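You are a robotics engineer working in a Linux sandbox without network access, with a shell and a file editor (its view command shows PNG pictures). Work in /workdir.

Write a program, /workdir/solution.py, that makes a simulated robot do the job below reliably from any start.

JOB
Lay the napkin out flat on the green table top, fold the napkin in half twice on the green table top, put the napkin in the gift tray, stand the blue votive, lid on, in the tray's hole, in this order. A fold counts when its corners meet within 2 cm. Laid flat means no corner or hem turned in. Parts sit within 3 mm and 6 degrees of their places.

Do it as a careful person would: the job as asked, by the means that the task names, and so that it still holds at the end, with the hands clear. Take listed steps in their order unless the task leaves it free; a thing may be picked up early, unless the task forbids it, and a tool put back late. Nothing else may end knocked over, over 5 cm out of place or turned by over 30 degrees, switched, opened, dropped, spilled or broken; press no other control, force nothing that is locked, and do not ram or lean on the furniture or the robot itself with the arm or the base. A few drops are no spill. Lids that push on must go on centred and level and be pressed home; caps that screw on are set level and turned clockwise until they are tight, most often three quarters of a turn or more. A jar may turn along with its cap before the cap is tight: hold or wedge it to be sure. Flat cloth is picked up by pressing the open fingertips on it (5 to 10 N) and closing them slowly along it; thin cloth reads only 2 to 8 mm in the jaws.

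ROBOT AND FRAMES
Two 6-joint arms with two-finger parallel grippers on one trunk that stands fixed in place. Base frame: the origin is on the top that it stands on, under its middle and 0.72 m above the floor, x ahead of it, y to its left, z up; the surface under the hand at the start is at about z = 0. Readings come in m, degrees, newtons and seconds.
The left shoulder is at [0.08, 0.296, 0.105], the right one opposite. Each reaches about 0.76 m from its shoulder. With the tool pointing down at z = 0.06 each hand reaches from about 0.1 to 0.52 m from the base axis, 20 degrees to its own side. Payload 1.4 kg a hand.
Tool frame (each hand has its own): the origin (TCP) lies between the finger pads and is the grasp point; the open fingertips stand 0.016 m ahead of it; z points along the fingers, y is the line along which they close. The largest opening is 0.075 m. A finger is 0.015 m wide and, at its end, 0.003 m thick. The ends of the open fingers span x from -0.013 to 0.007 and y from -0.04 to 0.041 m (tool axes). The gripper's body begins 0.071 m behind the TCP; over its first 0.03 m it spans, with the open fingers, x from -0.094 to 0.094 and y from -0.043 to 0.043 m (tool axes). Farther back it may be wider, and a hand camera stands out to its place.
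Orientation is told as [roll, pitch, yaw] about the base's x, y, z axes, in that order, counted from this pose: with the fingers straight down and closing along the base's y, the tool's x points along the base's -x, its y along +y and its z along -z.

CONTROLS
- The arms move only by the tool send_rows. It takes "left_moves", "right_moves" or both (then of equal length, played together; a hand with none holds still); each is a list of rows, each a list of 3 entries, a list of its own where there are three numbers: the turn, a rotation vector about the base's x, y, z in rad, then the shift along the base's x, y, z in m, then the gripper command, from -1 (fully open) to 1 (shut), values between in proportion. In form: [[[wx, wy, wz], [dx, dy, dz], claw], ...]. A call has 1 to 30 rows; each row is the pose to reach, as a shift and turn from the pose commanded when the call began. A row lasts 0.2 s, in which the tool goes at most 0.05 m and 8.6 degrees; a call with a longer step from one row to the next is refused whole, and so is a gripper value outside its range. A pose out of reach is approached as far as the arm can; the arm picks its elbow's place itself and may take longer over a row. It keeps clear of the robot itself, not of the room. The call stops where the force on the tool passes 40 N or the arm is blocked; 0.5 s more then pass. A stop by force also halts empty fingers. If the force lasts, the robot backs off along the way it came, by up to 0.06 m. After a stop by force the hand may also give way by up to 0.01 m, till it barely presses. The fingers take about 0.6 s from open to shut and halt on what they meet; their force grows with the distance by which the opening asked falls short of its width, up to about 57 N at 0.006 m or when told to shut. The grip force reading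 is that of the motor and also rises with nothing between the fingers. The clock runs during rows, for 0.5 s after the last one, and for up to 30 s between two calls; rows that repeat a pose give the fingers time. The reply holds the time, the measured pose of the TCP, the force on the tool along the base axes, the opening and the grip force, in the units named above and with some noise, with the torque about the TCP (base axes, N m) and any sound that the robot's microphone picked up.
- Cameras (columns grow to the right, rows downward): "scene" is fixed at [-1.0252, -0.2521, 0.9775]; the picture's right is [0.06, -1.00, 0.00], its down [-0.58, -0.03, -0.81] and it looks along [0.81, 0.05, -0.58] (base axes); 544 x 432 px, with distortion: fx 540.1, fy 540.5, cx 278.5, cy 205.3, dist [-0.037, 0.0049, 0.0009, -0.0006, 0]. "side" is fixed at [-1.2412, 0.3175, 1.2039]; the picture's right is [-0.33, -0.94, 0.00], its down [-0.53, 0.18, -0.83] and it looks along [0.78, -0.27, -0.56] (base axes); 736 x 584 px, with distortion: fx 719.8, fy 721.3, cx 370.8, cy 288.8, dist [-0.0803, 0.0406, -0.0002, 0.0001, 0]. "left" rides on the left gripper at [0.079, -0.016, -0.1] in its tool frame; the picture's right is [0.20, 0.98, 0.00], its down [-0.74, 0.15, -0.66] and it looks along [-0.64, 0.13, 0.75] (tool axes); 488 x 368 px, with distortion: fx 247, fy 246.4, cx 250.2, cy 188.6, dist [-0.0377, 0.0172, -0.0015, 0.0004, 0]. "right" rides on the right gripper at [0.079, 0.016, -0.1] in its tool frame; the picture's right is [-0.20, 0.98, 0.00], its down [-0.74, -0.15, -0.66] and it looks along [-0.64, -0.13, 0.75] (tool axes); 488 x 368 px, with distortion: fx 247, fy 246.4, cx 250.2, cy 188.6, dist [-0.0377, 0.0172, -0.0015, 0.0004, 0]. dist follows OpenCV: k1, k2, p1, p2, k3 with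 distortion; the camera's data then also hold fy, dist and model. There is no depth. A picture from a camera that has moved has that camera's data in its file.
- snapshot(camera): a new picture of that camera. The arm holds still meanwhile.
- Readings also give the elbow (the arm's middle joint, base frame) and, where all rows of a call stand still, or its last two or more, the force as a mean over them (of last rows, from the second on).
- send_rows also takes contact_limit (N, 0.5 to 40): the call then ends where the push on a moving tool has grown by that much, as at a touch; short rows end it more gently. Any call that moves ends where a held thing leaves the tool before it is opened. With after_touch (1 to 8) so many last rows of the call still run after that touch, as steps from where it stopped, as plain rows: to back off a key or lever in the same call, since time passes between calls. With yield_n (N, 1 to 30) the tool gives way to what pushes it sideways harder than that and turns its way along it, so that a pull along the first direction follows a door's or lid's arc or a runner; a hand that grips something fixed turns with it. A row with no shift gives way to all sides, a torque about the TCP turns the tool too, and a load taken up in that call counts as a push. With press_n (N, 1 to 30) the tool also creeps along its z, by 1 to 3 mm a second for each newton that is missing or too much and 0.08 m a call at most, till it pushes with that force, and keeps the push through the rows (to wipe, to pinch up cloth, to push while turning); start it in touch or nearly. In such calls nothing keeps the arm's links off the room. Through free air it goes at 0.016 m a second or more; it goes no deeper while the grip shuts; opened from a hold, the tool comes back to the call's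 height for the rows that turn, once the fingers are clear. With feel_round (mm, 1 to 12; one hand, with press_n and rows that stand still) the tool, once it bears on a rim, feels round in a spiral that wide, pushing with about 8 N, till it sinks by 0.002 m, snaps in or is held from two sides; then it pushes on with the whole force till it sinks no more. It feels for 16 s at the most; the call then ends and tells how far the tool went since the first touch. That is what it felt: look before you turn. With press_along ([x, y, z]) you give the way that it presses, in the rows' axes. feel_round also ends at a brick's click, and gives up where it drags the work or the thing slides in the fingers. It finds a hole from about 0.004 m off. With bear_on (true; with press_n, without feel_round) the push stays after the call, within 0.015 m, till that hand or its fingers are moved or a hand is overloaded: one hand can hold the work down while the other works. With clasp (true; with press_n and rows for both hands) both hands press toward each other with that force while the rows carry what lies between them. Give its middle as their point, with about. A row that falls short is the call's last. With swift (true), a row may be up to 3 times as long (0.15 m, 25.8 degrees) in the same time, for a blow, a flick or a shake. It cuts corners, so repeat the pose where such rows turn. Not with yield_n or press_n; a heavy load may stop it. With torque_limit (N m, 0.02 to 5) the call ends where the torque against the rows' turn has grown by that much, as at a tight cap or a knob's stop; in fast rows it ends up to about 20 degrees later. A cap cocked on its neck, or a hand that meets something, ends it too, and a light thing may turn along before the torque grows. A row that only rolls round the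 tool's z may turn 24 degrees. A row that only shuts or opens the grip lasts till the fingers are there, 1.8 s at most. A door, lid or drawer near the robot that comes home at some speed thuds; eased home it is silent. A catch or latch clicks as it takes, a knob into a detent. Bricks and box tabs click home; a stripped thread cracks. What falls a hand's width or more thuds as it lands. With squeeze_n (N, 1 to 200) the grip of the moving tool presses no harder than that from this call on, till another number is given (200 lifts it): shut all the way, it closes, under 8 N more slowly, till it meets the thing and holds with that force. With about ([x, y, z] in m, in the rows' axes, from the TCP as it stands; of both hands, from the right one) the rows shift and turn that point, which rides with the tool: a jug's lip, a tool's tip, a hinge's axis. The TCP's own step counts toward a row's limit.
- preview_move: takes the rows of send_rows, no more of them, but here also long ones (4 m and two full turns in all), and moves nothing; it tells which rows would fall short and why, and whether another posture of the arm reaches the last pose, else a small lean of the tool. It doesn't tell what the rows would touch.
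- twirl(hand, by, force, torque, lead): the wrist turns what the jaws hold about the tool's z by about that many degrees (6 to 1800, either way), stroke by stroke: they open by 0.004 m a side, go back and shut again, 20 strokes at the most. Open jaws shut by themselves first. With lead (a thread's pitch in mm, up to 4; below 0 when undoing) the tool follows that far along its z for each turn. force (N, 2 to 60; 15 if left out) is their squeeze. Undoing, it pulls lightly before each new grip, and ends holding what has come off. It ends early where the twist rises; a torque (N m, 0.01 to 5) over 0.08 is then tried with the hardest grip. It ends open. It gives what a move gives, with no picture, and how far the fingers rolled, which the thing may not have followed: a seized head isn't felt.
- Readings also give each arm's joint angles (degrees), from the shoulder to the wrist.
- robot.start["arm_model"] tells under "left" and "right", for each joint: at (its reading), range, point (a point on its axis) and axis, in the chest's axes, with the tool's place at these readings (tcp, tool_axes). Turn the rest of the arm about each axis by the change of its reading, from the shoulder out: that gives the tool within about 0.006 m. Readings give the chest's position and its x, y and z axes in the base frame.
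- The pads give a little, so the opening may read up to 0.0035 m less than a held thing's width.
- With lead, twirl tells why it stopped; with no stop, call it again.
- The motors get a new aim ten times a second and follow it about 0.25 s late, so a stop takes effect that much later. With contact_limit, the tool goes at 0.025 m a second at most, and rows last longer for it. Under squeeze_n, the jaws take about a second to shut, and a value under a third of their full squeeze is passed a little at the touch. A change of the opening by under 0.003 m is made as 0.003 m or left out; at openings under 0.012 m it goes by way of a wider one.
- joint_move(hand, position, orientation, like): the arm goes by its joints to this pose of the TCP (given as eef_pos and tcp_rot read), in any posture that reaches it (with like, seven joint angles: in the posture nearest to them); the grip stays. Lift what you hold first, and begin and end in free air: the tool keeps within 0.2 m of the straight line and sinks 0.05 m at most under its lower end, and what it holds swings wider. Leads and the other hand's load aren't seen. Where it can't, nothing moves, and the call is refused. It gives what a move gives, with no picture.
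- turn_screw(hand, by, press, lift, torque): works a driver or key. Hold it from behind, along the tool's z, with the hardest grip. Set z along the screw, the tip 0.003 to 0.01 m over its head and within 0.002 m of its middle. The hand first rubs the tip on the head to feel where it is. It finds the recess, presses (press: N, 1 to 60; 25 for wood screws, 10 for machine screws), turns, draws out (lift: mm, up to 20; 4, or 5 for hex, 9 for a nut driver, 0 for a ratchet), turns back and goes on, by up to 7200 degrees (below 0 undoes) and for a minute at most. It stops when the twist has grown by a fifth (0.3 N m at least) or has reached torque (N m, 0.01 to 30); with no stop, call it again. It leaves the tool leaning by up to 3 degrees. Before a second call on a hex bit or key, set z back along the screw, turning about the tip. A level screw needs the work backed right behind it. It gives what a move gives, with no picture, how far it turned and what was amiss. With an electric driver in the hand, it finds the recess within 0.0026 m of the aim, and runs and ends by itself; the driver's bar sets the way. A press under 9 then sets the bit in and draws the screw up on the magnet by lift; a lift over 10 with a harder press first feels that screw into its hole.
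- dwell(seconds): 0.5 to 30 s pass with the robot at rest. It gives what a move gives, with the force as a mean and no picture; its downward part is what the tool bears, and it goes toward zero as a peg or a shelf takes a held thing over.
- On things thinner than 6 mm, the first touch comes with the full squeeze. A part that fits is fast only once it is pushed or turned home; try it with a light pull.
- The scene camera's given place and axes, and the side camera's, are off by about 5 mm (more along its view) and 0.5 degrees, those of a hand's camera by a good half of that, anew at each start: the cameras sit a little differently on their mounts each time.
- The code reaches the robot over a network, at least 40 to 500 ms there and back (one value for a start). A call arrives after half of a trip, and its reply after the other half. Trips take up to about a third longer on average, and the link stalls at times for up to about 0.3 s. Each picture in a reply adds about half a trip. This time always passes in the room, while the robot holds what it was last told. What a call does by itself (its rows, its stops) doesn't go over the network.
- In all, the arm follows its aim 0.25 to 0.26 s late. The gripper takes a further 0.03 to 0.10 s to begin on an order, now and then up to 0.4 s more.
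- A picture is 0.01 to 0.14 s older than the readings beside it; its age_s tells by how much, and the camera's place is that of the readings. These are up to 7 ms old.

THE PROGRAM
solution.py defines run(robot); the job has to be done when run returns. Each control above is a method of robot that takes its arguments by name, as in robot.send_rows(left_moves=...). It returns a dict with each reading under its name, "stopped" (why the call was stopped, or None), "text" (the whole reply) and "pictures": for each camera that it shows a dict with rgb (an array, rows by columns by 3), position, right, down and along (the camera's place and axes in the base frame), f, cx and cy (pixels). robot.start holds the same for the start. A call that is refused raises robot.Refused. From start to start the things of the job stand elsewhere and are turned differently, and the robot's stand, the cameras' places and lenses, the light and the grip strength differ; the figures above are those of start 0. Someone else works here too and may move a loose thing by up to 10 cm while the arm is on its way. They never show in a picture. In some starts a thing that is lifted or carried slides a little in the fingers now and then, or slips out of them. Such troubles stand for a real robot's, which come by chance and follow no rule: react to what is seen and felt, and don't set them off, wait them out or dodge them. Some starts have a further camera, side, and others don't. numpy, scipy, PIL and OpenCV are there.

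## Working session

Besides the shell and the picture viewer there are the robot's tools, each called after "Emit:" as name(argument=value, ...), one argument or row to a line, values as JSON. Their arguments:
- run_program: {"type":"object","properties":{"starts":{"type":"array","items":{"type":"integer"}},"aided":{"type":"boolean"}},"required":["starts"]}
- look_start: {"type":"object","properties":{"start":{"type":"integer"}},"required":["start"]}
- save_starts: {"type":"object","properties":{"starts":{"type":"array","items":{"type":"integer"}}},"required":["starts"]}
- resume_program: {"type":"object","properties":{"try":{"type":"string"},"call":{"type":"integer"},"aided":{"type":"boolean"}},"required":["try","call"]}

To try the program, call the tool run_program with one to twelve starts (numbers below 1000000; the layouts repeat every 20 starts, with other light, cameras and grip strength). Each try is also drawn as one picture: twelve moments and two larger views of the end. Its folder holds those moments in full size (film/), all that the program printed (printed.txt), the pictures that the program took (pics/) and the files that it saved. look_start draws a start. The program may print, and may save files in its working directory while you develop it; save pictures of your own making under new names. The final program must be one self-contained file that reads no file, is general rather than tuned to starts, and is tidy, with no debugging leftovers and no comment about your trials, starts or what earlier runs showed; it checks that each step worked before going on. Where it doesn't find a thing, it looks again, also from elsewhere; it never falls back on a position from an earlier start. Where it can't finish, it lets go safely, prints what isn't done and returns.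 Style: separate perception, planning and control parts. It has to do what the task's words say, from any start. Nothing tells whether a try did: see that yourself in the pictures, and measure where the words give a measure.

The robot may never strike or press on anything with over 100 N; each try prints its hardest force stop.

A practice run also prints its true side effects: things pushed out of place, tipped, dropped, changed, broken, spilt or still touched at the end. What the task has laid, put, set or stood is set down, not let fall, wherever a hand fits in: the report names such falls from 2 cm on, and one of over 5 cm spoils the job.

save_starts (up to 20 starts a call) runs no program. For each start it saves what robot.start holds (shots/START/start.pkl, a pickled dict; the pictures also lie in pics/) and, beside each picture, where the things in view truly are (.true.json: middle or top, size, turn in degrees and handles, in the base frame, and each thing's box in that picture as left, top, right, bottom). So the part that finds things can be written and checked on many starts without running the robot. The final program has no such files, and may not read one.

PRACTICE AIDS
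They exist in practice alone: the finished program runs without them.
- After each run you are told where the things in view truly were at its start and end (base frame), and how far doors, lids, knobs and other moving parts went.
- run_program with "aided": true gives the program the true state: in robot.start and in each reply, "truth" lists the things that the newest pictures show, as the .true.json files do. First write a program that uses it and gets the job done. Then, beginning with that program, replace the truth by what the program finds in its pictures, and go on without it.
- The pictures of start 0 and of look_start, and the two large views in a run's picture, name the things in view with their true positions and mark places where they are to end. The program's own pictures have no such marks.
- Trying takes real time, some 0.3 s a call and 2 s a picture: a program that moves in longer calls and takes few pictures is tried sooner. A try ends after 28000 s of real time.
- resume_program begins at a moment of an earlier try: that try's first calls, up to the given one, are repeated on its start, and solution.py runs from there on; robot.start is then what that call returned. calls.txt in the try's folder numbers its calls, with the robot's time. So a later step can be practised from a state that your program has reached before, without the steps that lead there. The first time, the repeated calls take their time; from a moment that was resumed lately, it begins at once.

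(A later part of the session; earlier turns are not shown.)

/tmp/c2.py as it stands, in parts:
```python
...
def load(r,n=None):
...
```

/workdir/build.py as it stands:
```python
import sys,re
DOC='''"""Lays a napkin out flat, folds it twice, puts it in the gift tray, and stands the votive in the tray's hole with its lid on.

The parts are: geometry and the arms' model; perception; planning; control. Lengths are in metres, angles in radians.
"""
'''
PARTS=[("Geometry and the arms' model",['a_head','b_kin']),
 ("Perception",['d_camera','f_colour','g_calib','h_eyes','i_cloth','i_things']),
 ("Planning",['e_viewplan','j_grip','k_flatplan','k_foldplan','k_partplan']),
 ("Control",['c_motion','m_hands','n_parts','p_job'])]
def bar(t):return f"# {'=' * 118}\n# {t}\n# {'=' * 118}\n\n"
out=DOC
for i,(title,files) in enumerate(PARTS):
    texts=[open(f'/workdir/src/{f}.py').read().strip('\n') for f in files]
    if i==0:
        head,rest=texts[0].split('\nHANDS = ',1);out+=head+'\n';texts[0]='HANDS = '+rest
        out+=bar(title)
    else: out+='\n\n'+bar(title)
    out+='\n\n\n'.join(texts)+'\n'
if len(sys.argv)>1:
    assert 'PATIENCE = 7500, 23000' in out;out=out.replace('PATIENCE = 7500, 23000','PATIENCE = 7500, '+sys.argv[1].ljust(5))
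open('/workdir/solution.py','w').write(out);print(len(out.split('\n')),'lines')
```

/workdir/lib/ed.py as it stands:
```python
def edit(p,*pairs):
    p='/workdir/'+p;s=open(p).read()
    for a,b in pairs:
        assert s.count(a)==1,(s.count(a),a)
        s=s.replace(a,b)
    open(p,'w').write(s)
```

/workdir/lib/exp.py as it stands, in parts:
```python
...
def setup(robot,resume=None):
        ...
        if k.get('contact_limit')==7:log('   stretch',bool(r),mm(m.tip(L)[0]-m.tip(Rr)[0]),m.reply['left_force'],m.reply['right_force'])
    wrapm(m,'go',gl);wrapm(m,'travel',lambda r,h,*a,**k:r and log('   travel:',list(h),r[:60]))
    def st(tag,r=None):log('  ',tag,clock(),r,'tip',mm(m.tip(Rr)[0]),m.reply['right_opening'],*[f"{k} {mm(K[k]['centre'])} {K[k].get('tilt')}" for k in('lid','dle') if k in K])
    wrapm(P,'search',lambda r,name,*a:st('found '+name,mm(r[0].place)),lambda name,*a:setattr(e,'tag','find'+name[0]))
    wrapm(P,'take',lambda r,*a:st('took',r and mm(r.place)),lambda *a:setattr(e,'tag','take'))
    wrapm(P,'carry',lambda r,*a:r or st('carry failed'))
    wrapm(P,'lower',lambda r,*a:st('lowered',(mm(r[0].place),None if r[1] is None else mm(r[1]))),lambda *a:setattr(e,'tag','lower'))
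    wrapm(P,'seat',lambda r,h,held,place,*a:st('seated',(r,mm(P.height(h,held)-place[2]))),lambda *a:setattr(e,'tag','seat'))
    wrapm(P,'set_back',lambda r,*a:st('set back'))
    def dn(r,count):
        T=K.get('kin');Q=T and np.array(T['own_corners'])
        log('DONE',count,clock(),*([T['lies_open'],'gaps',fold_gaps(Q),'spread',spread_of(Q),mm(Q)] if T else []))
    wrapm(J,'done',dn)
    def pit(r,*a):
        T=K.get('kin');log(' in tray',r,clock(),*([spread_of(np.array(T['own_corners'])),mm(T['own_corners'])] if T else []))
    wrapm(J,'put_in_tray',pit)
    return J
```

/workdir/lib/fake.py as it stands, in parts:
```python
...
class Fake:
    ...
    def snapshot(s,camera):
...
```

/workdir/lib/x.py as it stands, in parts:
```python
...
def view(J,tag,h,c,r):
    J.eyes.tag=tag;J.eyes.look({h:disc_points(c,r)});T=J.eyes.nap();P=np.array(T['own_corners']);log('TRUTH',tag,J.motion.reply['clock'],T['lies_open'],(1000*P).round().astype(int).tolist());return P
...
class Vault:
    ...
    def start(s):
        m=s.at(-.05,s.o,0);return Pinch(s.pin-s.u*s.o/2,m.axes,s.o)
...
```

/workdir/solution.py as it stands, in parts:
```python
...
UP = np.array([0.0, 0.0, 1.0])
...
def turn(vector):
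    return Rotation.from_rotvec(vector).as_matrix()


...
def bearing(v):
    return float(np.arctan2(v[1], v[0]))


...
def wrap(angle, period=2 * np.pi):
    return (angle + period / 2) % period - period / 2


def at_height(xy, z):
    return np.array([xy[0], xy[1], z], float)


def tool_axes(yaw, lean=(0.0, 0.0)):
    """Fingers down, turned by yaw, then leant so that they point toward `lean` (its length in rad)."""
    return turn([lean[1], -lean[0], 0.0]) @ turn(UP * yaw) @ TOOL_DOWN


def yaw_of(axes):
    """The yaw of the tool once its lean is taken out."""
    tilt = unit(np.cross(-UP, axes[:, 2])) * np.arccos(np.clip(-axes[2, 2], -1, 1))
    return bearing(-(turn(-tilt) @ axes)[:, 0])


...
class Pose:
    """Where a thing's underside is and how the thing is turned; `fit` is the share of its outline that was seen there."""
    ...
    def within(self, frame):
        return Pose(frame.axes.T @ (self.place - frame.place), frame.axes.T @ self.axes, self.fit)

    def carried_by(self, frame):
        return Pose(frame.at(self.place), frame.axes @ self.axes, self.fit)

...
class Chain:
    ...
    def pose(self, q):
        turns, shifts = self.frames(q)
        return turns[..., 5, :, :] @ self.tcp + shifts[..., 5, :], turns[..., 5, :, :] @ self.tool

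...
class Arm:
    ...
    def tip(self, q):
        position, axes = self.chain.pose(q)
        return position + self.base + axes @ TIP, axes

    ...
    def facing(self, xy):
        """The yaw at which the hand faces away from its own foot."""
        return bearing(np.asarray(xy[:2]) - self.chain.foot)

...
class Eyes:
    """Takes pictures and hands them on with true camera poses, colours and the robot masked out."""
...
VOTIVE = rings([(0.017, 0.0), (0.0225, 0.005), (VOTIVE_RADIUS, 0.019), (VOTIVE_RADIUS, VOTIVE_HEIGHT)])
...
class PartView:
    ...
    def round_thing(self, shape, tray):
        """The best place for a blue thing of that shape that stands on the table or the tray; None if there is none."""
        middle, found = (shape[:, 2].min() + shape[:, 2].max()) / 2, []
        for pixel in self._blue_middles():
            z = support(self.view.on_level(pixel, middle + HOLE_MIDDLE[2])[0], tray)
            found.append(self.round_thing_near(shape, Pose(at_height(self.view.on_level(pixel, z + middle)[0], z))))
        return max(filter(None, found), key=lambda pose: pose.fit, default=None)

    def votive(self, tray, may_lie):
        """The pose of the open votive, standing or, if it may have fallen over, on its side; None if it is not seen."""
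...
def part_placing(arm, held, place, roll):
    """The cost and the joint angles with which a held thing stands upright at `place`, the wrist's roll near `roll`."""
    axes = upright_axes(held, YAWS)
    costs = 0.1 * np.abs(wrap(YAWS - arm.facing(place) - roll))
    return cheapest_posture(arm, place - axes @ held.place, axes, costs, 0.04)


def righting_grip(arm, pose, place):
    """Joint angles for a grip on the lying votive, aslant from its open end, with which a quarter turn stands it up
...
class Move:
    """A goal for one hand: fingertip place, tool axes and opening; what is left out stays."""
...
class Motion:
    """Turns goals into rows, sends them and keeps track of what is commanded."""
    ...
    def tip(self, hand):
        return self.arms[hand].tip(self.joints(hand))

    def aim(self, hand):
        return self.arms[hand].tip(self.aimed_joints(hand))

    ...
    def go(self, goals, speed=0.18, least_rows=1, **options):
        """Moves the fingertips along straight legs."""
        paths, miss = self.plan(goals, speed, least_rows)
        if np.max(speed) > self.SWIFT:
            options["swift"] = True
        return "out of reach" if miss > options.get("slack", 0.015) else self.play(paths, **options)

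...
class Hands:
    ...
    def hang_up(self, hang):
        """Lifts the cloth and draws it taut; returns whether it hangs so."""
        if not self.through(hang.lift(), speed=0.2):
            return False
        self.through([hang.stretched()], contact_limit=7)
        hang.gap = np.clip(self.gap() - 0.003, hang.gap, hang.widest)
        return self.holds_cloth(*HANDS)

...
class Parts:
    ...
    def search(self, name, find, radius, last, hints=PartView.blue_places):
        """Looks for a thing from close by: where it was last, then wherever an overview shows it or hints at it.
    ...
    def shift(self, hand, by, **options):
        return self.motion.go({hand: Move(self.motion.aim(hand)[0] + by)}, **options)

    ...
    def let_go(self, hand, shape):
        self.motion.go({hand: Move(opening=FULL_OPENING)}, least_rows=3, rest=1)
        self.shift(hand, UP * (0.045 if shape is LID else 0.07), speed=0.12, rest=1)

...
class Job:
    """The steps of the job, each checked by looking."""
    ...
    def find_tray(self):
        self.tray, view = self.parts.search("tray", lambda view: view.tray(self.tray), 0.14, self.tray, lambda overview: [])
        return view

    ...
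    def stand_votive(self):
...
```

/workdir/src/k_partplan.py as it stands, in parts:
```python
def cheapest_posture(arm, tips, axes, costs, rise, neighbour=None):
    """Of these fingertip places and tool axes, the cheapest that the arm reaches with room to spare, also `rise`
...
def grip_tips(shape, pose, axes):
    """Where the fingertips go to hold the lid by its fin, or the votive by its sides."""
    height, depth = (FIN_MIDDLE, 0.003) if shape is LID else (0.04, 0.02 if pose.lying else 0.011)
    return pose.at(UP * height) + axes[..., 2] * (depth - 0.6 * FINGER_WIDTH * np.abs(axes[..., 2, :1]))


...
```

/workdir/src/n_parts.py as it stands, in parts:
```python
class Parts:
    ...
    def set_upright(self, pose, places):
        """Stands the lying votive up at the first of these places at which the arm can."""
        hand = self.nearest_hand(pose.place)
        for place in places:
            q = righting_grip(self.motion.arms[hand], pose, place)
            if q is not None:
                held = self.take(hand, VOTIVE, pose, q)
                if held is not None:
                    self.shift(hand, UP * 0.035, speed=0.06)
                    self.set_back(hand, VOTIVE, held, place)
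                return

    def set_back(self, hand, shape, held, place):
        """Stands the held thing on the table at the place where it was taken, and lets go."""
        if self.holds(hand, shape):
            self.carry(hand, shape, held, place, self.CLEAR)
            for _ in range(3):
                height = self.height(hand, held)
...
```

```bash
cd /workdir; cat > /tmp/w/pl.py <<'E'
import sys,pickle,time;sys.path.insert(0,'/workdir')
from solution import *
S=pickle.load(open('/workdir/shots/0/start.pkl','rb'))
class R: start=S
m=Motion(R,S['arm_model']);e=Eyes(m,S);arm=m.arms['right']
for mid in ([.106,-.474],[.06,-.56],[.05,-.68]):
    out=[];t=time.time()
    for a in range(-180,180,45):
        ax=turn(UP*np.radians(a))@turn([0,np.pi/2,0]);p=Pose(at_height(mid,.027)-ax[:,2]*.027,ax)
        q=righting_grip(arm,p,at_height(mid,0))
        out.append(None if q is None else round(np.degrees(np.arccos(-arm.tip(q)[1][2,2]))))
    print(mid,out,round(time.time()-t,1),flush=True)
E
timeout 50 python3 /tmp/w/pl.py; grep -l UNFINISHED runs/103_*/log.txt; for f in $(grep -l UNFINISHED runs/103_*/log.txt); do echo $f; head -c 900 $f; echo; head -22 $(dirname $f)/calls.txt | tr '\n' ';'; echo; done; sed -n '/^def setup/,/^def run/p' runs/103_start200/solution.py lib/dev.py| head -40; grep -n "def resume\|def setup" lib/*.py /tmp/w/*.py | head
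```

```text
[0.106, -0.474] [45, 35, None, None, 35, 45, None, None] 0.8
[0.06, -0.56] [35, None, None, None, 35, 45, None, 45] 0.8
[0.05, -0.68] [35, None, None, None, 45, 45, 45, 45] 0.7
runs/103_start187/log.txt
runs/103_start189/log.txt
runs/103_start192/log.txt
runs/103_start195/log.txt
runs/103_start200/log.txt
runs/103_start201/log.txt
runs/103_start202/log.txt
runs/103_start203/log.txt
runs/103_start204/log.txt
runs/103_start213/log.txt
runs/103_start217/log.txt
runs/103_start218/log.txt
runs/103_start187/log.txt
   found tray t6 #3 [206, -671, -2] tip [135, -718, 228] 0.0749 lid [12, -777, 15] 0 dle [50, -543, 27] 0
   found votive t9 #6 [53, -538, 3] tip [28, -553, 143] 0.0749 lid [12, -777, 15] 0 dle [50, -543, 27] 0
   took t17 #11 None tip [53, -543, 156] 0.0749 lid [12, -777, 15] 0 dle [78, -473, 27] 0
   found tray t22 #13 [208, -674, 2] tip [108, -648, 312] 0.0749 lid [12, -777, 15] 0 dle [78, -473, 27] 0
   found votive t27 #17 [76, -475, 1] tip [28, -561, 133] 0.0749 lid [12, -777, 15] 0 dle [78, -473, 27] 0
   took t38 #23 [1, 0, 33] tip [76, -476, 33] 0.0533 lid [12, -777, 15] 0 dle [78, -473, 27] 0
   lowered t42 #25 ([1, 0, 33], None) tip [210, -573, 80] 0.0518 lid [12, -777, 15] 0 dle [200, -566, 55] 0
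   lowered t44 #27 ([1, 0, 33], None) tip [209, -573, 79] 0.0518 lid [12, -777, 15] 0 dle [200, -566, 55] 0
   lowered t46 #29 ([1, 0, 33], None) tip [209, -573, 79] 0.0518 lid [12, 
1 0.3 s snapshot;2 6.4 s send_rows;3 6.6 s snapshot;4 7.0 s snapshot;5 9.3 s send_rows;6 9.4 s snapshot;7 12.7 s send_rows;8 13.9 s send_rows;9 14.1 s snapshot;10 15.7 s send_rows;11 17.2 s send_rows;12 21.7 s send_rows;13 21.9 s snapshot;14 24.4 s send_rows;15 24.6 s snapshot;16 26.6 s send_rows;17 26.8 s snapshot;18 30.7 s send_rows;19 31.8 s send_rows;20 32.0 s snapshot;21 35.6 s send_rows;22 35.8 s snapshot;
runs/103_start189/log.txt
   found tray t7 #3 [208, -671, 3] tip [167, -681, 242] 0.075 lid [22, -663, 15] 0 dle [17, -524, 27] 0
   found votive t14 #8 [17, -515, 4] tip [-3, -652, 127] 0.075 lid [22, -663, 15] 0 dle [17, -524, 27] 0
   took t28 #14 [-1, 0, 34] tip [15, -516, 35] 0.0527 lid [22, -663, 15] 0 dle [17, -524, 27] 0
   lowered t38 #20 ([-1, 0, 33], [206, -561, 5]) tip [205, -561, 74] 0.0527 lid [22, -663, 15] 0 dle [209, -568, 69] 1
   seated t44 #22 (True, 0) tip [205, -562, 37] 0.0527 lid [22, -663, 15] 0 dle [209, -568, 69] 1
   found tray t53 #26 [209, -666, 4] tip [156, -681, 282] 0.0748 lid [22, -663, 15] 0 dle [210, -568, 32] 0
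   found votive t70 #37 [208, -564, 7] tip [180, -582, 126] 0.0748 lid [22, -663, 15] 0 dle [210, -568, 32] 0
   took t84 #43 [-1, 0, 35] tip [206, -564, 38] 0.0527 lid [22, -663, 15] 0 dle [210, -568, 32] 0
   carry failed t84 #43 None tip [206, -564, 38] 0.0527 lid [2
1 0.5 s snapshot;2 6.9 s send_rows;3 7.4 s snapshot;4 8.3 s snapshot;5 10.9 s send_rows;6 11.5 s snapshot;7 14.0 s send_rows;8 14.6 s snapshot;9 18.0 s send_rows;10 19.5 s send_rows;11 20.1 s snapshot;12 24.2 s send_rows;13 24.9 s snapshot;14 27.9 s send_rows;15 32.4 s send_rows;16 33.0 s snapshot;17 35.0 s send_rows;18 35.6 s snapshot;19 37.7 s send_rows;20 38.2 s snapshot;21 41.6 s send_rows;22 44.4 s send_rows;
runs/103_start192/log.txt
   found tray t6 #3 [209, -655, 5] tip [158, -719, 231] 0.0751 lid [33, -699, 15] 0 dle [36, -545, 27] 0
   found votive t10 #6 [42, -532, 4] tip [6, -555, 131] 0.0751 lid [33, -699, 15] 0 dle [36, -545, 27] 0
   took t22 #12 [0, 0, 35] tip [35, -543, 36] 0.0532 lid [33, -699, 15] 0 dle [36, -545, 27] 0
   lowered t29 #18 ([-1, -1, 33], [207, -567, 6]) tip [206, -566, 74] 0.0532 lid [33, -699, 15] 0 dle [209, -567, 67] 1
   seated t35 #20 (True, 0) tip [206, -567, 38] 0.0532 lid [33, -699, 15] 0 dle [209, -567, 67] 1
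   found tray t44 #24 [208, -676, 4] tip [213, -705, 255] 0.0751 lid [33, -699, 15] 0 dle [210, -568, 32] 0
   found votive t64 #39 [208, -570, 8] tip [169, -585, 140] 0.0751 lid [33, -699, 15] 0 dle [210, -568, 32] 0
   took t76 #45 [-1, 0, 34] tip [206, -569, 39] 0.0532 lid [33, -699, 15] 0 dle [210, -568, 32] 0
   carry failed t76 #45 None tip [206, -569, 39] 0.0532 lid [
1 0.4 s snapshot;2 6.4 s send_rows;3 6.7 s snapshot;4 7.2 s snapshot;5 9.8 s send_rows;6 10.0 s snapshot;7 13.7 s send_rows;8 14.8 s send_rows;9 15.1 s snapshot;10 18.7 s send_rows;11 18.9 s snapshot;12 21.5 s send_rows;13 25.5 s send_rows;14 25.8 s snapshot;15 27.3 s send_rows;16 27.6 s snapshot;17 29.2 s send_rows;18 29.4 s snapshot;19 32.4 s send_rows;20 34.7 s send_rows;21 37.3 s send_rows;22 38.9 s send_rows;
runs/103_start195/log.txt
   found tray t6 #3 [215, -663, -5] tip [163, -699, 251] 0.0751 lid [39, -745, 15] 0 dle [31, -661, 27] 0
   found votive t9 #6 [42, -658, 5] tip [9, -657, 128] 0.0751 lid [39, -745, 15] 0 dle [31, -661, 27] 0
   took t19 #12 [2, 0, 34] tip [33, -664, 37] 0.0527 lid [39, -745, 15] 0 dle [31, -661, 27] 0
   lowered t26 #18 ([4, -3, 46], [211, -570, 3]) tip [213, -568, 86] 0.0531 lid [39, -745, 15] 0 dle [209, -566, 69] 4
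   seated t31 #20 (True, -2) tip [211, -569, 48] 0.0527 lid [39, -745, 15] 0 dle [209, -566, 69] 4
   found tray t40 #24 [212, -675, 0] tip [154, -693, 300] 0.0749 lid [39, -745, 15] 0 dle [209, -567, 32] 0
   found votive t56 #39 [212, -571, 5] tip [178, -589, 125] 0.0749 lid [39, -745, 15] 0 dle [209, -567, 32] 0
   took t67 #45 [-1, 0, 35] tip [210, -570, 37] 0.0526 lid [39, -745, 15] 0 dle [209, -567, 32] 0
   carry failed t67 #45 None tip [210, -570, 37] 0.0526 lid [
1 0.2 s snapshot;2 6.2 s send_rows;3 6.3 s snapshot;4 6.5 s snapshot;5 8.8 s send_rows;6 8.9 s snapshot;7 12.3 s send_rows;8 13.3 s send_rows;9 13.3 s snapshot;10 16.7 s send_rows;11 16.8 s snapshot;12 19.1 s send_rows;13 23.4 s send_rows;14 23.5 s snapshot;15 24.8 s send_rows;16 24.9 s snapshot;17 26.3 s send_rows;18 26.4 s snapshot;19 29.1 s send_rows;20 31.3 s send_rows;21 33.8 s send_rows;22 35.2 s send_rows;
runs/103_start200/log.txt
   found tray t6 #3 [211, -671, 5] tip [189, -708, 251] 0.0749 lid [8, -628, 15] 0 dle [38, -537, 27] 0
   found votive t10 #6 [40, -537, 4] tip [9, -533, 127] 0.0749 lid [8, -628, 15] 0 dle [38, -537, 27] 0
   took t22 #12 [0, 0, 35] tip [37, -539, 37] 0.0528 lid [8, -628, 15] 0 dle [38, -537, 27] 0
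   lowered t28 #16 ([-1, -1, 33], [210, -569, 5]) tip [210, -568, 74] 0.0528 lid [8, -628, 15] 0 dle [209, -566, 67] 1
   seated t34 #18 (True, -1) tip [208, -568, 38] 0.0525 lid [8, -628, 15] 0 dle [209, -566, 67] 1
   found tray t42 #22 [213, -677, 5] tip [148, -686, 299] 0.0746 lid [8, -628, 15] 0 dle [209, -566, 32] 0
   found votive t58 #33 [213, -573, 7] tip [180, -605, 123] 0.0746 lid [8, -628, 15] 0 dle [209, -566, 32] 0
   took t70 #39 [-2, 0, 33] tip [210, -568, 37] 0.0525 lid [8, -628, 15] 0 dle [209, -566, 32] 0
   carry failed t70 #39 None tip [210, -568, 37] 0.0525 lid [8, -628
1 0.3 s snapshot;2 6.0 s send_rows;3 6.4 s snapshot;4 7.0 s snapshot;5 9.9 s send_rows;6 10.2 s snapshot;7 13.9 s send_rows;8 15.1 s send_rows;9 15.5 s snapshot;10 19.2 s send_rows;11 19.6 s snapshot;12 22.5 s send_rows;13 26.4 s send_rows;14 26.8 s snapshot;15 28.4 s send_rows;16 28.7 s snapshot;17 31.8 s send_rows;18 34.2 s send_rows;19 36.2 s send_rows;20 37.8 s send_rows;21 42.5 s send_rows;22 42.8 s snapshot;
runs/103_start201/log.txt
   found tray t6 #3 [217, -679, -6] tip [174, -670, 287] 0.075 lid [32, -668, 15] 0 dle [14, -458, 27] 0
   found votive t10 #6 [24, -468, 0] tip [10, -524, 167] 0.075 lid [32, -668, 15] 0 dle [14, -458, 27] 0
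   took t21 #12 [-3, 0, 34] tip [17, -466, 28] 0.053 lid [32, -668, 15] 0 dle [14, -458, 27] 0
   lowered t28 #16 ([-2, 0, 31], [215, -574, 1]) tip [216, -571, 69] 0.053 lid [32, -668, 15] 0 dle [211, -565, 70] 1
   seated t34 #18 (True, -1) tip [216, -571, 31] 0.053 lid [32, -668, 15] 0 dle [211, -565, 70] 1
   found tray t41 #22 [217, -674, -5] tip [163, -645, 292] 0.075 lid [32, -668, 15] 0 dle [211, -566, 32] 0
   found votive t56 #33 [217, -570, 5] tip [182, -596, 130] 0.075 lid [32, -668, 15] 0 dle [211, -566, 32] 0
   took t69 #39 [-2, 0, 34] tip [213, -571, 36] 0.053 lid [32, -668, 15] 0 dle [211, -566, 32] 0
   carry failed t69 #39 None tip [213, -571, 36] 0.053 lid [32, -
1 0.4 s snapshot;2 6.5 s send_rows;3 6.8 s snapshot;4 7.3 s snapshot;5 10.0 s send_rows;6 10.3 s snapshot;7 12.6 s send_rows;8 13.8 s send_rows;9 14.3 s snapshot;10 18.1 s send_rows;11 18.5 s snapshot;12 21.1 s send_rows;13 25.8 s send_rows;14 26.1 s snapshot;15 27.8 s send_rows;16 28.1 s snapshot;17 31.2 s send_rows;18 33.7 s send_rows;19 35.5 s send_rows;20 37.1 s send_rows;21 40.6 s send_rows;22 40.9 s snapshot;
runs/103_start202/log.txt
   found tray t6 #3 [212, -652, 3] tip [152, -669, 247] 0.075 lid [23, -671, 15] 0 dle [20, -573, 27] 0
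   found votive t9 #6 [28, -571, 5] tip [-25, -552, 138] 0.075 lid [23, -671, 15] 0 dle [20, -573, 27] 0
   took t17 #11 None tip [24, -573, 159] 0.075 lid [23, -671, 15] 0 dle [42, -520, 27] 0
   found tray t21 #13 [213, -667, 4] tip [187, -662, 318] 0.075 lid [23, -671, 15] 0 dle [479, -515, 627] None
   found votive t25 #17 [43, -518, 3] tip [19, -582, 134] 0.075 lid [23, -671, 15] 0 dle [42, -520, 27] 0
   took t37 #25 [-1, 0, 33] tip [40, -519, 34] 0.0532 lid [23, -671, 15] 0 dle [42, -520, 27] 0
   lowered t44 #31 ([-1, 0, 32], [207, -567, 5]) tip [206, -565, 73] 0.053 lid [23, -671, 15] 0 dle [209, -566, 68] 0
   seated t49 #33 (True, -1) tip [207, -566, 36] 0.053 lid [23, -671, 15] 0 dle [209, -566, 68] 0
   found tray t56 #37 [209, -670, 3] tip [126, -640, 284] 0.075 lid [23, 
1 0.3 s snapshot;2 6.2 s send_rows;3 6.3 s snapshot;4 6.6 s snapshot;5 9.0 s send_rows;6 9.1 s snapshot;7 13.1 s send_rows;8 14.0 s send_rows;9 14.1 s snapshot;10 15.7 s send_rows;11 17.1 s send_rows;12 20.7 s send_rows;13 20.8 s snapshot;14 23.2 s send_rows;15 23.3 s snapshot;16 25.2 s send_rows;17 25.4 s snapshot;18 28.4 s send_rows;19 29.4 s send_rows;20 29.4 s snapshot;21 32.8 s send_rows;22 32.9 s snapshot;
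runs/103_start203/log.txt
   found tray t4 #3 [211, -675, 0] tip [195, -644, 228] 0.075 lid [50, -790, 15] 0 dle [23, -599, 27] 0
   found votive t6 #6 [24, -603, 2] tip [71, -596, 129] 0.075 lid [50, -790, 15] 0 dle [23, -599, 27] 0
   took t15 #11 None tip [23, -606, 154] 0.075 lid [50, -790, 15] 0 dle [42, -654, 27] 0
   found tray t19 #13 [211, -675, 2] tip [125, -643, 296] 0.075 lid [50, -790, 15] 0 dle [54, -689, 27] 0
   found votive t25 #17 [56, -698, -1] tip [-16, -587, 135] 0.075 lid [50, -790, 15] 0 dle [54, -689, 27] 0
   took t38 #23 [0, 0, 36] tip [56, -694, 36] 0.053 lid [50, -790, 15] 0 dle [54, -689, 27] 0
   ! send_rows 41.1 stopped in row 12 (right hand): the held thing left the tool; the commanded pose is now the measured one []
   go: stopped in row 12 (right hand): the held thing left the tool {'r': [162, -611, 83]}
   carry failed t41 #24 None tip [162, -611, 83] 0.0231 lid [50, -790, 15] 0
1 0.3 s snapshot;2 3.5 s send_rows;3 3.7 s snapshot;4 4.1 s snapshot;5 6.3 s send_rows;6 6.5 s snapshot;7 10.8 s send_rows;8 11.8 s send_rows;9 12.0 s snapshot;10 13.6 s send_rows;11 15.1 s send_rows;12 18.9 s send_rows;13 19.0 s snapshot;14 21.7 s send_rows;15 21.9 s snapshot;16 25.3 s send_rows;17 25.5 s snapshot;18 30.2 s send_rows;19 31.2 s send_rows;20 31.4 s snapshot;21 34.8 s send_rows;22 35.0 s snapshot;
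runs/103_start204/log.txt
   found tray t5 #3 [208, -682, 2] tip [173, -700, 217] 0.0749 lid [15, -761, 15] 0 dle [12, -444, 27] 0
   found votive t8 #6 [11, -449, 4] tip [9, -513, 164] 0.0749 lid [15, -761, 15] 0 dle [12, -444, 27] 0
   ! send_rows 15.5  ["right hand out of reach, approached as far as the arm can: row 7 (row 7: the arm would meet the robot's body; short by 0.003 m and 0.0 degrees)"]
   took t20 #14 [0, 0, 34] tip [9, -449, 37] 0.0528 lid [15, -761, 15] 0 dle [12, -444, 27] 0
   lowered t28 #22 ([-1, -1, 32], [210, -572, 6]) tip [212, -571, 72] 0.0528 lid [15, -761, 15] 0 dle [212, -567, 66] 4
   seated t33 #24 (True, -1) tip [210, -570, 36] 0.0523 lid [15, -761, 15] 0 dle [212, -567, 66] 4
   found tray t42 #28 [212, -676, 4] tip [198, -723, 277] 0.0749 lid [15, -761, 15] 0 dle [210, -566, 32] 0
   found votive t54 #39 [212, -571, 7] tip [181, -595, 124] 0.0749 lid [15, -761, 15] 0 dle [210, -56
1 0.2 s snapshot;2 5.3 s send_rows;3 5.4 s snapshot;4 5.6 s snapshot;5 8.2 s send_rows;6 8.2 s snapshot;7 11.8 s send_rows;8 12.7 s send_rows;9 12.8 s snapshot;10 15.5 s send_rows;11 15.5 s snapshot;12 17.3 s send_rows;13 17.4 s snapshot;14 19.6 s send_rows;15 24.1 s send_rows;16 24.1 s snapshot;17 25.5 s send_rows;18 25.5 s snapshot;19 26.8 s send_rows;20 26.9 s snapshot;21 28.2 s send_rows;22 28.3 s snapshot;
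runs/103_start213/log.txt
   found tray t6 #3 [206, -670, 1] tip [161, -666, 237] 0.0751 lid [10, -736, 15] 0 dle [40, -598, 27] 0
   found votive t9 #6 [37, -594, 5] tip [1, -593, 128] 0.0751 lid [10, -736, 15] 0 dle [40, -598, 27] 0
   took t21 #12 [-2, 0, 34] tip [35, -595, 37] 0.0524 lid [10, -736, 15] 0 dle [40, -598, 27] 0
   lowered t27 #16 ([-3, 0, 32], [208, -565, 5]) tip [205, -563, 73] 0.0524 lid [10, -736, 15] 0 dle [208, -566, 68] 2
   seated t33 #18 (True, 0) tip [205, -564, 37] 0.0524 lid [10, -736, 15] 0 dle [208, -566, 68] 2
   found tray t41 #22 [208, -671, 4] tip [147, -665, 282] 0.0751 lid [10, -736, 15] 0 dle [209, -567, 32] 0
   found votive t61 #37 [208, -568, 6] tip [174, -594, 122] 0.0751 lid [10, -736, 15] 0 dle [209, -567, 32] 0
   took t73 #43 [-1, 0, 33] tip [206, -568, 37] 0.0524 lid [10, -736, 15] 0 dle [209, -567, 32] 0
   carry failed t73 #43 None tip [206, -568, 37] 0.0524 lid [1
1 0.4 s snapshot;2 5.7 s send_rows;3 6.0 s snapshot;4 6.5 s snapshot;5 9.1 s send_rows;6 9.4 s snapshot;7 13.1 s send_rows;8 14.4 s send_rows;9 14.7 s snapshot;10 18.4 s send_rows;11 18.7 s snapshot;12 21.4 s send_rows;13 25.2 s send_rows;14 25.5 s snapshot;15 27.2 s send_rows;16 27.5 s snapshot;17 30.6 s send_rows;18 33.0 s send_rows;19 34.8 s send_rows;20 36.4 s send_rows;21 41.0 s send_rows;22 41.2 s snapshot;
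runs/103_start217/log.txt
   found tray t6 #3 [218, -672, 2] tip [175, -695, 268] 0.0749 lid [31, -591, 15] 0 dle [54, -468, 27] 0
   found votive t9 #6 [62, -469, 2] tip [36, -479, 131] 0.0749 lid [31, -591, 15] 0 dle [54, -468, 27] 0
   took t19 #12 [-2, 0, 32] tip [58, -469, 30] 0.0534 lid [31, -591, 15] 0 dle [54, -468, 27] 0
   lowered t26 #18 ([-3, 0, 31], [216, -567, 5]) tip [217, -565, 72] 0.0534 lid [31, -591, 15] 0 dle [211, -567, 68] 0
   seated t32 #20 (True, 0) tip [217, -565, 35] 0.0534 lid [31, -591, 15] 0 dle [211, -567, 68] 0
   found tray t39 #24 [218, -672, 2] tip [154, -684, 290] 0.0749 lid [31, -591, 15] 0 dle [211, -566, 32] 0
   found votive t58 #37 [218, -567, 6] tip [188, -591, 129] 0.0749 lid [31, -591, 15] 0 dle [211, -566, 32] 0
   took t69 #43 [-2, 0, 34] tip [213, -567, 35] 0.0534 lid [31, -591, 15] 0 dle [211, -566, 32] 0
   carry failed t69 #43 None tip [213, -567, 35] 0.0534 lid [
1 0.3 s snapshot;2 6.1 s send_rows;3 6.5 s snapshot;4 6.8 s snapshot;5 9.4 s send_rows;6 9.6 s snapshot;7 11.9 s send_rows;8 12.9 s send_rows;9 13.1 s snapshot;10 16.6 s send_rows;11 16.8 s snapshot;12 19.2 s send_rows;13 23.1 s send_rows;14 23.3 s snapshot;15 24.7 s send_rows;16 24.9 s snapshot;17 26.3 s send_rows;18 26.5 s snapshot;19 29.4 s send_rows;20 31.6 s send_rows;21 34.1 s send_rows;22 35.6 s send_rows;
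runs/103_start218/log.txt
   found tray t7 #3 [206, -664, -2] tip [155, -687, 283] 0.0751 lid [24, -724, 15] 0 dle [35, -573, 27] 0
   found votive t10 #6 [32, -570, 2] tip [-13, -565, 131] 0.0751 lid [24, -724, 15] 0 dle [35, -573, 27] 0
   took t20 #12 [-1, 0, 34] tip [32, -569, 33] 0.053 lid [24, -724, 15] 0 dle [35, -573, 27] 0
   lowered t24 #14 ([-1, 0, 33], [206, -563, 4]) tip [207, -561, 78] 0.053 lid [24, -724, 15] 0 dle [209, -565, 73] 1
   seated t29 #16 (True, -2) tip [207, -561, 36] 0.053 lid [24, -724, 15] 0 dle [209, -565, 73] 1
   found tray t36 #20 [207, -668, -1] tip [117, -638, 290] 0.0751 lid [24, -724, 15] 0 dle [210, -566, 32] 0
   found votive t51 #33 [207, -563, 5] tip [182, -590, 126] 0.0751 lid [24, -724, 15] 0 dle [210, -566, 32] 0
   took t61 #39 [0, 0, 32] tip [205, -564, 34] 0.0524 lid [24, -724, 15] 0 dle [210, -566, 32] 0
   carry failed t61 #39 None tip [205, -564, 34] 0.0524 lid 
1 0.3 s snapshot;2 6.6 s send_rows;3 6.7 s snapshot;4 7.0 s snapshot;5 9.6 s send_rows;6 9.7 s snapshot;7 13.3 s send_rows;8 14.3 s send_rows;9 14.5 s snapshot;10 17.9 s send_rows;11 18.1 s snapshot;12 20.4 s send_rows;13 24.1 s send_rows;14 24.2 s snapshot;15 27.2 s send_rows;16 29.4 s send_rows;17 31.0 s send_rows;18 32.4 s send_rows;19 36.3 s send_rows;20 36.4 s snapshot;21 38.6 s send_rows;22 38.7 s snapshot;
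lib/exp.py:27:def setup(robot,resume=None):
```

```bash
cd /workdir; python3 build.py >/dev/null; cat > /tmp/w/drv.py <<'E'


def run(robot):
    T0 = time.time()
    motion = Motion(robot, robot.start["arm_model"])
    job = Job(motion, Eyes(motion, robot.start)); parts = job.parts; arm = motion.arms["right"]
    play = motion.play
    def cut(*a, **k):
        if time.time() - T0 > 270: raise KeyboardInterrupt
        r = play(*a, **k)
        if r and "contact_limit" not in k: print(" stop", round(motion.reply["clock"]), r[:60])
        return r
    motion.play = cut
    def tell(tag):
        t = [t for t in robot.snapshot(camera="scene").get("truth", []) if "candle" in t["name"]]
        print(tag, round(motion.reply["clock"]), round(time.time() - T0), t and {k: v for k, v in t[0].items() if k in ("centre", "tilt", "tilt_deg", "lean")}, flush=True)
    take, back = parts.take, parts.set_back
    def take2(h, s, p, q):
        r = take(h, s, p, q); print(" take", p.lying, r is not None, round(motion.reply["clock"])); return r
    def back2(*a):
        back(*a); tell(" set back")
    parts.take, parts.set_back = take2, back2
    try:
        job.find_tray()
        up = parts.search("votive", lambda view: view.round_thing(VOTIVE, job.tray), 0.03, None)[0]
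        rnd = np.random.default_rng(int(abs(up.place[1]) * 1e5))
        for _ in range(30):
            a = rnd.uniform(-np.pi, np.pi); ax = turn(UP * a) @ turn([0, np.pi / 2, 0])
            P = Pose(at_height([0.045, np.clip(up.place[1], -0.55, -0.48)], .027) - ax[:, 2] * .027, ax)
            q = righting_grip(arm, P, up.place)
            if q is not None: break
        tip, axes = arm.tip(q)
        qu = part_placing(arm, P.within(Pose(tip, axes)), up.place, 0.0)[1]
        if take("right", VOTIVE, up, qu) is None: print("setup failed"); return
        parts.shift("right", UP * 0.035)
        motion.go({"right": Move(tip + UP * 0.035, axes)})
        parts.shift("right", -UP * 0.04, contact_limit=10); parts.let_go("right", VOTIVE)
        print("laid", round(np.degrees(a)), round(motion.reply["clock"]))
        job.votive, job.stood_at = Pose(at_height(P.place, 0)), [up.place]
        job.stand_votive()
    except KeyboardInterrupt: print("cut", motion.reply["clock"])
    except Unfinished as x: print("UNFINISHED", x)
E
cat /tmp/w/drv.py >> solution.py; python3 -c "import solution"
```

```text
(no output)
```

Emit:
run_program(
  starts=[200,201,205,206,210,211],
  aided=true,
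)

```text
start 200: the program ran to its end; ended at 23 s after 11 calls; force stops 0; side effects: none; picture: runs/108_start200/film.png
truly, at the start (base frame, m): napkin middle [0.152, -0.068, 0.019], its own corners [[0.138, 0.032, 0.001], [0.22, -0.03, 0.001], [0.109, -0.098, 0.022], [0.199, -0.034, 0.025]], 21% lying open; gift tray top [0.21, -0.707, 0.005], turned 90.0 degrees; votive candle middle [0.038, -0.537, 0.027], turned 33.0 degrees; votive lid middle [0.008, -0.628, 0.015], turned 96.0 degrees; gift tray middle [0.21, -0.67, 0.014], turned -90.0 degrees; door lever middle [0.472, 0.561, 0.301], turned to -0.0 degrees (shut 0.0, open 40.0)
truly, at the end (base frame, m): napkin middle [0.152, -0.068, 0.019], its own corners [[0.138, 0.032, 0.001], [0.22, -0.03, 0.001], [0.109, -0.098, 0.022], [0.199, -0.034, 0.025]], 21% lying open; gift tray top [0.21, -0.707, 0.005], turned 90.0 degrees; votive candle middle [0.011, -0.49, 0.027], turned 32.0 degrees; votive lid middle [0.008, -0.628, 0.015], turned 96.0 degrees; gift tray middle [0.21, -0.67, 0.014], turned -90.0 degrees; door lever middle [0.472, 0.561, 0.301], turned to -0.0 degrees (shut 0.0, open 40.0)
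truly, parts that move: door lever turns from 0 (shut) to 40 (open) degrees: -0 at the start, -0 to -0 on the way, -0 at the end
setup failed

start 201: the program ran to its end; ended at 22 s after 11 calls; force stops 0; side effects: none; picture: runs/108_start201/film.png
truly, at the start (base frame, m): napkin middle [0.144, -0.031, 0.021], its own corners [[0.123, 0.062, 0.001], [0.207, 0.008, 0.002], [0.047, -0.11, 0.001], [0.143, 0.007, 0.045]], 20% lying open; green table top top [0.198, -0.32, 0.0], turned 90.0 degrees; gift tray top [0.21, -0.707, 0.005], turned 90.0 degrees; votive candle middle [0.014, -0.458, 0.027], turned -133.0 degrees; votive lid middle [0.032, -0.668, 0.015], turned 144.0 degrees; gift tray middle [0.21, -0.67, 0.014], turned -90.0 degrees; door lever middle [0.472, 0.561, 0.301], turned to -0.0 degrees (shut 0.0, open 40.0)
truly, at the end (base frame, m): napkin middle [0.144, -0.031, 0.021], its own corners [[0.123, 0.062, 0.001], [0.207, 0.008, 0.002], [0.047, -0.11, 0.001], [0.143, 0.007, 0.045]], 20% lying open; gift tray top [0.21, -0.707, 0.005], turned 90.0 degrees; votive candle middle [0.014, -0.458, 0.027], turned -133.0 degrees; votive lid middle [0.032, -0.668, 0.015], turned 144.0 degrees; gift tray middle [0.21, -0.67, 0.014], turned -90.0 degrees; door lever middle [0.472, 0.561, 0.301], turned to -0.0 degrees (shut 0.0, open 40.0)
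truly, parts that move: door lever turns from 0 (shut) to 40 (open) degrees: -0 at the start, -0 to -0 on the way, -0 at the end
setup failed

start 205: the program ran to its end; ended at 117 s after 67 calls; force stops 0; side effects: none; picture: runs/108_start205/film.png
truly, at the start (base frame, m): napkin middle [0.185, -0.069, 0.019], its own corners [[0.143, 0.013, 0.001], [0.228, -0.009, 0.01], [0.179, -0.124, 0.02], [0.195, -0.022, 0.042]], 21% lying open; gift tray top [0.21, -0.707, 0.005], turned 90.0 degrees; votive candle middle [0.012, -0.487, 0.027], turned -153.0 degrees; votive lid middle [0.031, -0.639, 0.015], turned 115.0 degrees; gift tray middle [0.21, -0.67, 0.014], turned -90.0 degrees; door lever middle [0.472, 0.561, 0.301], turned to -0.0 degrees (shut 0.0, open 40.0)
truly, at the end (base frame, m): napkin middle [0.185, -0.069, 0.019], its own corners [[0.143, 0.013, 0.001], [0.228, -0.009, 0.01], [0.179, -0.124, 0.02], [0.195, -0.022, 0.042]], 21% lying open; gift tray top [0.21, -0.707, 0.005], turned 90.0 degrees; votive candle middle [0.21, -0.568, 0.032], turned 136.0 degrees; votive lid middle [0.031, -0.639, 0.015], turned 115.0 degrees; gift tray middle [0.21, -0.67, 0.014], turned -90.0 degrees; door lever middle [0.472, 0.561, 0.301], turned to -0.0 degrees (shut 0.0, open 40.0)
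truly, parts that move: door lever turns from 0 (shut) to 40 (open) degrees: -0 at the start, -0 to -0 on the way, -0 at the end
laid 10 27
 take True True 45
 set back 56 97 {'centre': [0.049, -0.489, 0.027], 'tilt': 89}
 take True True 68
 set back 80 140 {'centre': [0.047, -0.485, 0.027], 'tilt': 0}
 take False True 95
117 s, done: stand the votive in the tray's hole

start 206: the program ran to its end; ended at 32 s after 20 calls; force stops 0; side effects: none; picture: runs/108_start206/film.png
truly, at the start (base frame, m): napkin middle [0.142, -0.024, 0.018], its own corners [[0.116, 0.065, 0.001], [0.2, 0.022, 0.005], [0.154, -0.085, 0.029], [0.155, 0.017, 0.035]], 23% lying open; gift tray top [0.21, -0.707, 0.005], turned 90.0 degrees; votive candle middle [0.027, -0.549, 0.027], turned 21.0 degrees; votive lid middle [0.014, -0.653, 0.015], turned 82.0 degrees; gift tray middle [0.21, -0.67, 0.014], turned -90.0 degrees; door lever middle [0.472, 0.561, 0.301], turned to -0.0 degrees (shut 0.0, open 40.0)
truly, at the end (base frame, m): napkin middle [0.142, -0.024, 0.018], its own corners [[0.116, 0.065, 0.001], [0.2, 0.022, 0.005], [0.154, -0.085, 0.029], [0.155, 0.017, 0.035]], 23% lying open; gift tray top [0.209, -0.706, 0.005], turned 90.0 degrees; votive candle middle [0.027, -0.549, 0.027], turned 21.0 degrees; votive lid middle [0.014, -0.653, 0.015], turned 82.0 degrees; gift tray middle [0.209, -0.669, 0.014], turned -90.0 degrees; door lever middle [0.472, 0.561, 0.301], turned to -0.0 degrees (shut 0.0, open 40.0)
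truly, parts that move: door lever turns from 0 (shut) to 40 (open) degrees: -0 at the start, -0 to -0 on the way, -0 at the end
setup failed

start 210: the program ran to its end; ended at 115 s after 61 calls; force stops 0; side effects: none; picture: runs/108_start210/film.png
truly, at the start (base frame, m): napkin middle [0.195, 0.004, 0.019], its own corners [[0.145, 0.088, 0.001], [0.235, 0.068, 0.005], [0.209, -0.069, 0.042], [0.214, 0.065, 0.035]], 23% lying open; green table top top [0.199, -0.32, 0.0], turned 90.0 degrees; gift tray top [0.21, -0.707, 0.005], turned 90.0 degrees; votive candle middle [0.0, -0.494, 0.027], turned -99.0 degrees; votive lid middle [0.037, -0.628, 0.015], turned 66.0 degrees; gift tray middle [0.21, -0.67, 0.014], turned -90.0 degrees; door lever middle [0.472, 0.561, 0.301], turned to -0.0 degrees (shut 0.0, open 40.0)
truly, at the end (base frame, m): napkin middle [0.195, 0.004, 0.019], its own corners [[0.145, 0.088, 0.001], [0.235, 0.068, 0.005], [0.209, -0.069, 0.042], [0.214, 0.065, 0.035]], 23% lying open; green table top top [0.199, -0.32, 0.0], turned 90.0 degrees; gift tray top [0.21, -0.707, 0.005], turned 90.0 degrees; votive candle middle [0.21, -0.566, 0.032], turned 128.0 degrees; votive lid middle [0.037, -0.628, 0.015], turned 66.0 degrees; gift tray middle [0.21, -0.67, 0.014], turned -90.0 degrees; door lever middle [0.472, 0.561, 0.301], turned to -0.0 degrees (shut 0.0, open 40.0)
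truly, parts that move: door lever turns from 0 (shut) to 40 (open) degrees: -0 at the start, -0 to -0 on the way, -0 at the end
laid 46 40
 take True True 58
 set back 71 115 {'centre': [0.046, -0.494, 0.027], 'tilt': 0}
 take False True 86
115 s, done: stand the votive in the tray's hole

start 211: the program ran to its end; ended at 16 s after 11 calls; force stops 0; side effects: none; picture: runs/108_start211/film.png
truly, at the start (base frame, m): napkin middle [0.217, -0.062, 0.018], its own corners [[0.178, 0.025, 0.001], [0.277, -0.023, 0.006], [0.212, -0.122, 0.036], [0.228, -0.022, 0.038]], 23% lying open; green table top top [0.198, -0.32, 0.0], turned 90.0 degrees; gift tray top [0.21, -0.707, 0.005], turned 90.0 degrees; votive candle middle [0.076, -0.477, 0.027], turned -94.0 degrees; votive lid middle [0.022, -0.683, 0.015], turned -132.0 degrees; gift tray middle [0.21, -0.67, 0.014], turned -90.0 degrees; door lever middle [0.472, 0.561, 0.301], turned to -0.0 degrees (shut 0.0, open 40.0)
truly, at the end (base frame, m): napkin middle [0.217, -0.062, 0.018], its own corners [[0.178, 0.025, 0.001], [0.277, -0.023, 0.006], [0.212, -0.122, 0.036], [0.228, -0.022, 0.038]], 23% lying open; green table top top [0.198, -0.32, 0.0], turned 90.0 degrees; gift tray top [0.21, -0.707, 0.005], turned 90.0 degrees; votive candle middle [0.076, -0.477, 0.027], turned -94.0 degrees; votive lid middle [0.022, -0.683, 0.015], turned -132.0 degrees; gift tray middle [0.21, -0.67, 0.014], turned -90.0 degrees; door lever middle [0.472, 0.561, 0.301], turned to -0.0 degrees (shut 0.0, open 40.0)
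truly, parts that move: door lever turns from 0 (shut) to 40 (open) degrees: -0 at the start, -0 to -0 on the way, -0 at the end
setup failed
```

```bash
cd /workdir; python3 build.py
```

```text
2905 lines
```

```bash
cd /workdir; cp -r src /tmp/w/src_108; python3 - <<'E'
import sys;sys.path.insert(0,'lib')
from ed import edit
open('src/k_partplan.py','a').write('''

def turning_grip(arm, pose):
    """Joint angles for a grip from above on the lying votive, and tool axes with which it would lie so that
    it can be stood up; None if there are none."""
    axes = np.array([tool_axes(bearing(pose.axes[:, 2]) + half) for half in (0.0, np.pi)])
    cost, q = cheapest_posture(arm, grip_tips(VOTIVE, pose, axes), axes, np.zeros(2), 0.035)
    tool = Pose(*arm.tip(q))
    for angle in np.radians([60, -60, 90, -90, 35, -35] if np.isfinite(cost) else []):
        axes = turn(UP * angle) @ tool.axes
        turned, roll = pose.within(tool).carried_by(Pose(tool.place, axes)), wrap(yaw_of(tool.axes) - arm.facing(tool.place)) + angle
        if abs(roll) < 2.2 and righting_grip(arm, turned, at_height(tool.place, 0.0)) is not None:
            return q, axes
    return None
''')
edit('src/n_parts.py',("""at the first of these places at which the arm can.\"\"\"""","""at the first of these places at which the arm can, or else turns it to a handier direction.\"\"\""""),
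("""                    self.set_back(hand, VOTIVE, held, place)
                return
""","""                    self.set_back(hand, VOTIVE, held, place)
                return
        grip = turning_grip(self.motion.arms[hand], pose)
        if grip and self.take(hand, VOTIVE, pose, grip[0]) is not None:
            self.motion.go({hand: [Move(self.motion.aim(hand)[0] + UP * 0.015), Move(axes=grip[1])]}, speed=0.06)
            self.shift(hand, -UP * 0.016, contact_limit=self.GUARD)
            self.let_go(hand, VOTIVE)
"""))
s=open('/tmp/w/drv.py').read()
a=s.index('        up = parts.search');b=s.index('        parts.shift("right", UP * 0.035)')
body=s[a:b].replace('if take("right", VOTIVE, up, qu) is None: print("setup failed"); return','if take("right", VOTIVE, up, qu) is not None: break')
s=s[:a]+'        for _k in range(3):\n'+''.join('    '+l+'\n' for l in body.replace('* 1e5)','* 1e5) + _k').splitlines())+'        else: print("setup failed"); return\n'+s[b:]
s=s.replace('        job.stand_votive()','''        real = righting_grip
        globals()["righting_grip"] = lambda *a: 1 if real(*a) is None else None
        lie = parts.search("votive", lambda view: view.votive(job.tray, True), 0.03, job.votive)[0]
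        if lie.lying: parts.set_upright(lie, []); tell("turned away")
        globals()["righting_grip"] = real
        tg = turning_grip
        globals()["turning_grip"] = lambda *a: (print(" turning"), tg(*a))[1]
        job.stand_votive()''').replace('> 270','> 285')
open('/tmp/w/drv2.py','w').write(s)
E
python3 build.py; cat >> /tmp/w/pl.py <<'E'
    print('  turn',[turning_grip(arm,Pose(at_height(mid,.027)-ax[:,2]*.027,ax)) is not None for ax in [turn(UP*np.radians(a))@turn([0,np.pi/2,0]) for a in (-90,-45,90,135)]])
E
timeout 40 python3 /tmp/w/pl.py; cat /tmp/w/drv2.py >> solution.py; python3 -c "import solution"
```

```text
2924 lines
[0.106, -0.474] [45, 35, None, None, 35, 45, None, None] 0.7
  turn [True, True, False, True]
[0.06, -0.56] [35, None, None, None, 35, 45, None, 45] 0.9
  turn [True, True, True, True]
[0.05, -0.68] [35, None, None, None, 45, 45, 45, 45] 0.7
  turn [True, True, True, True]
```

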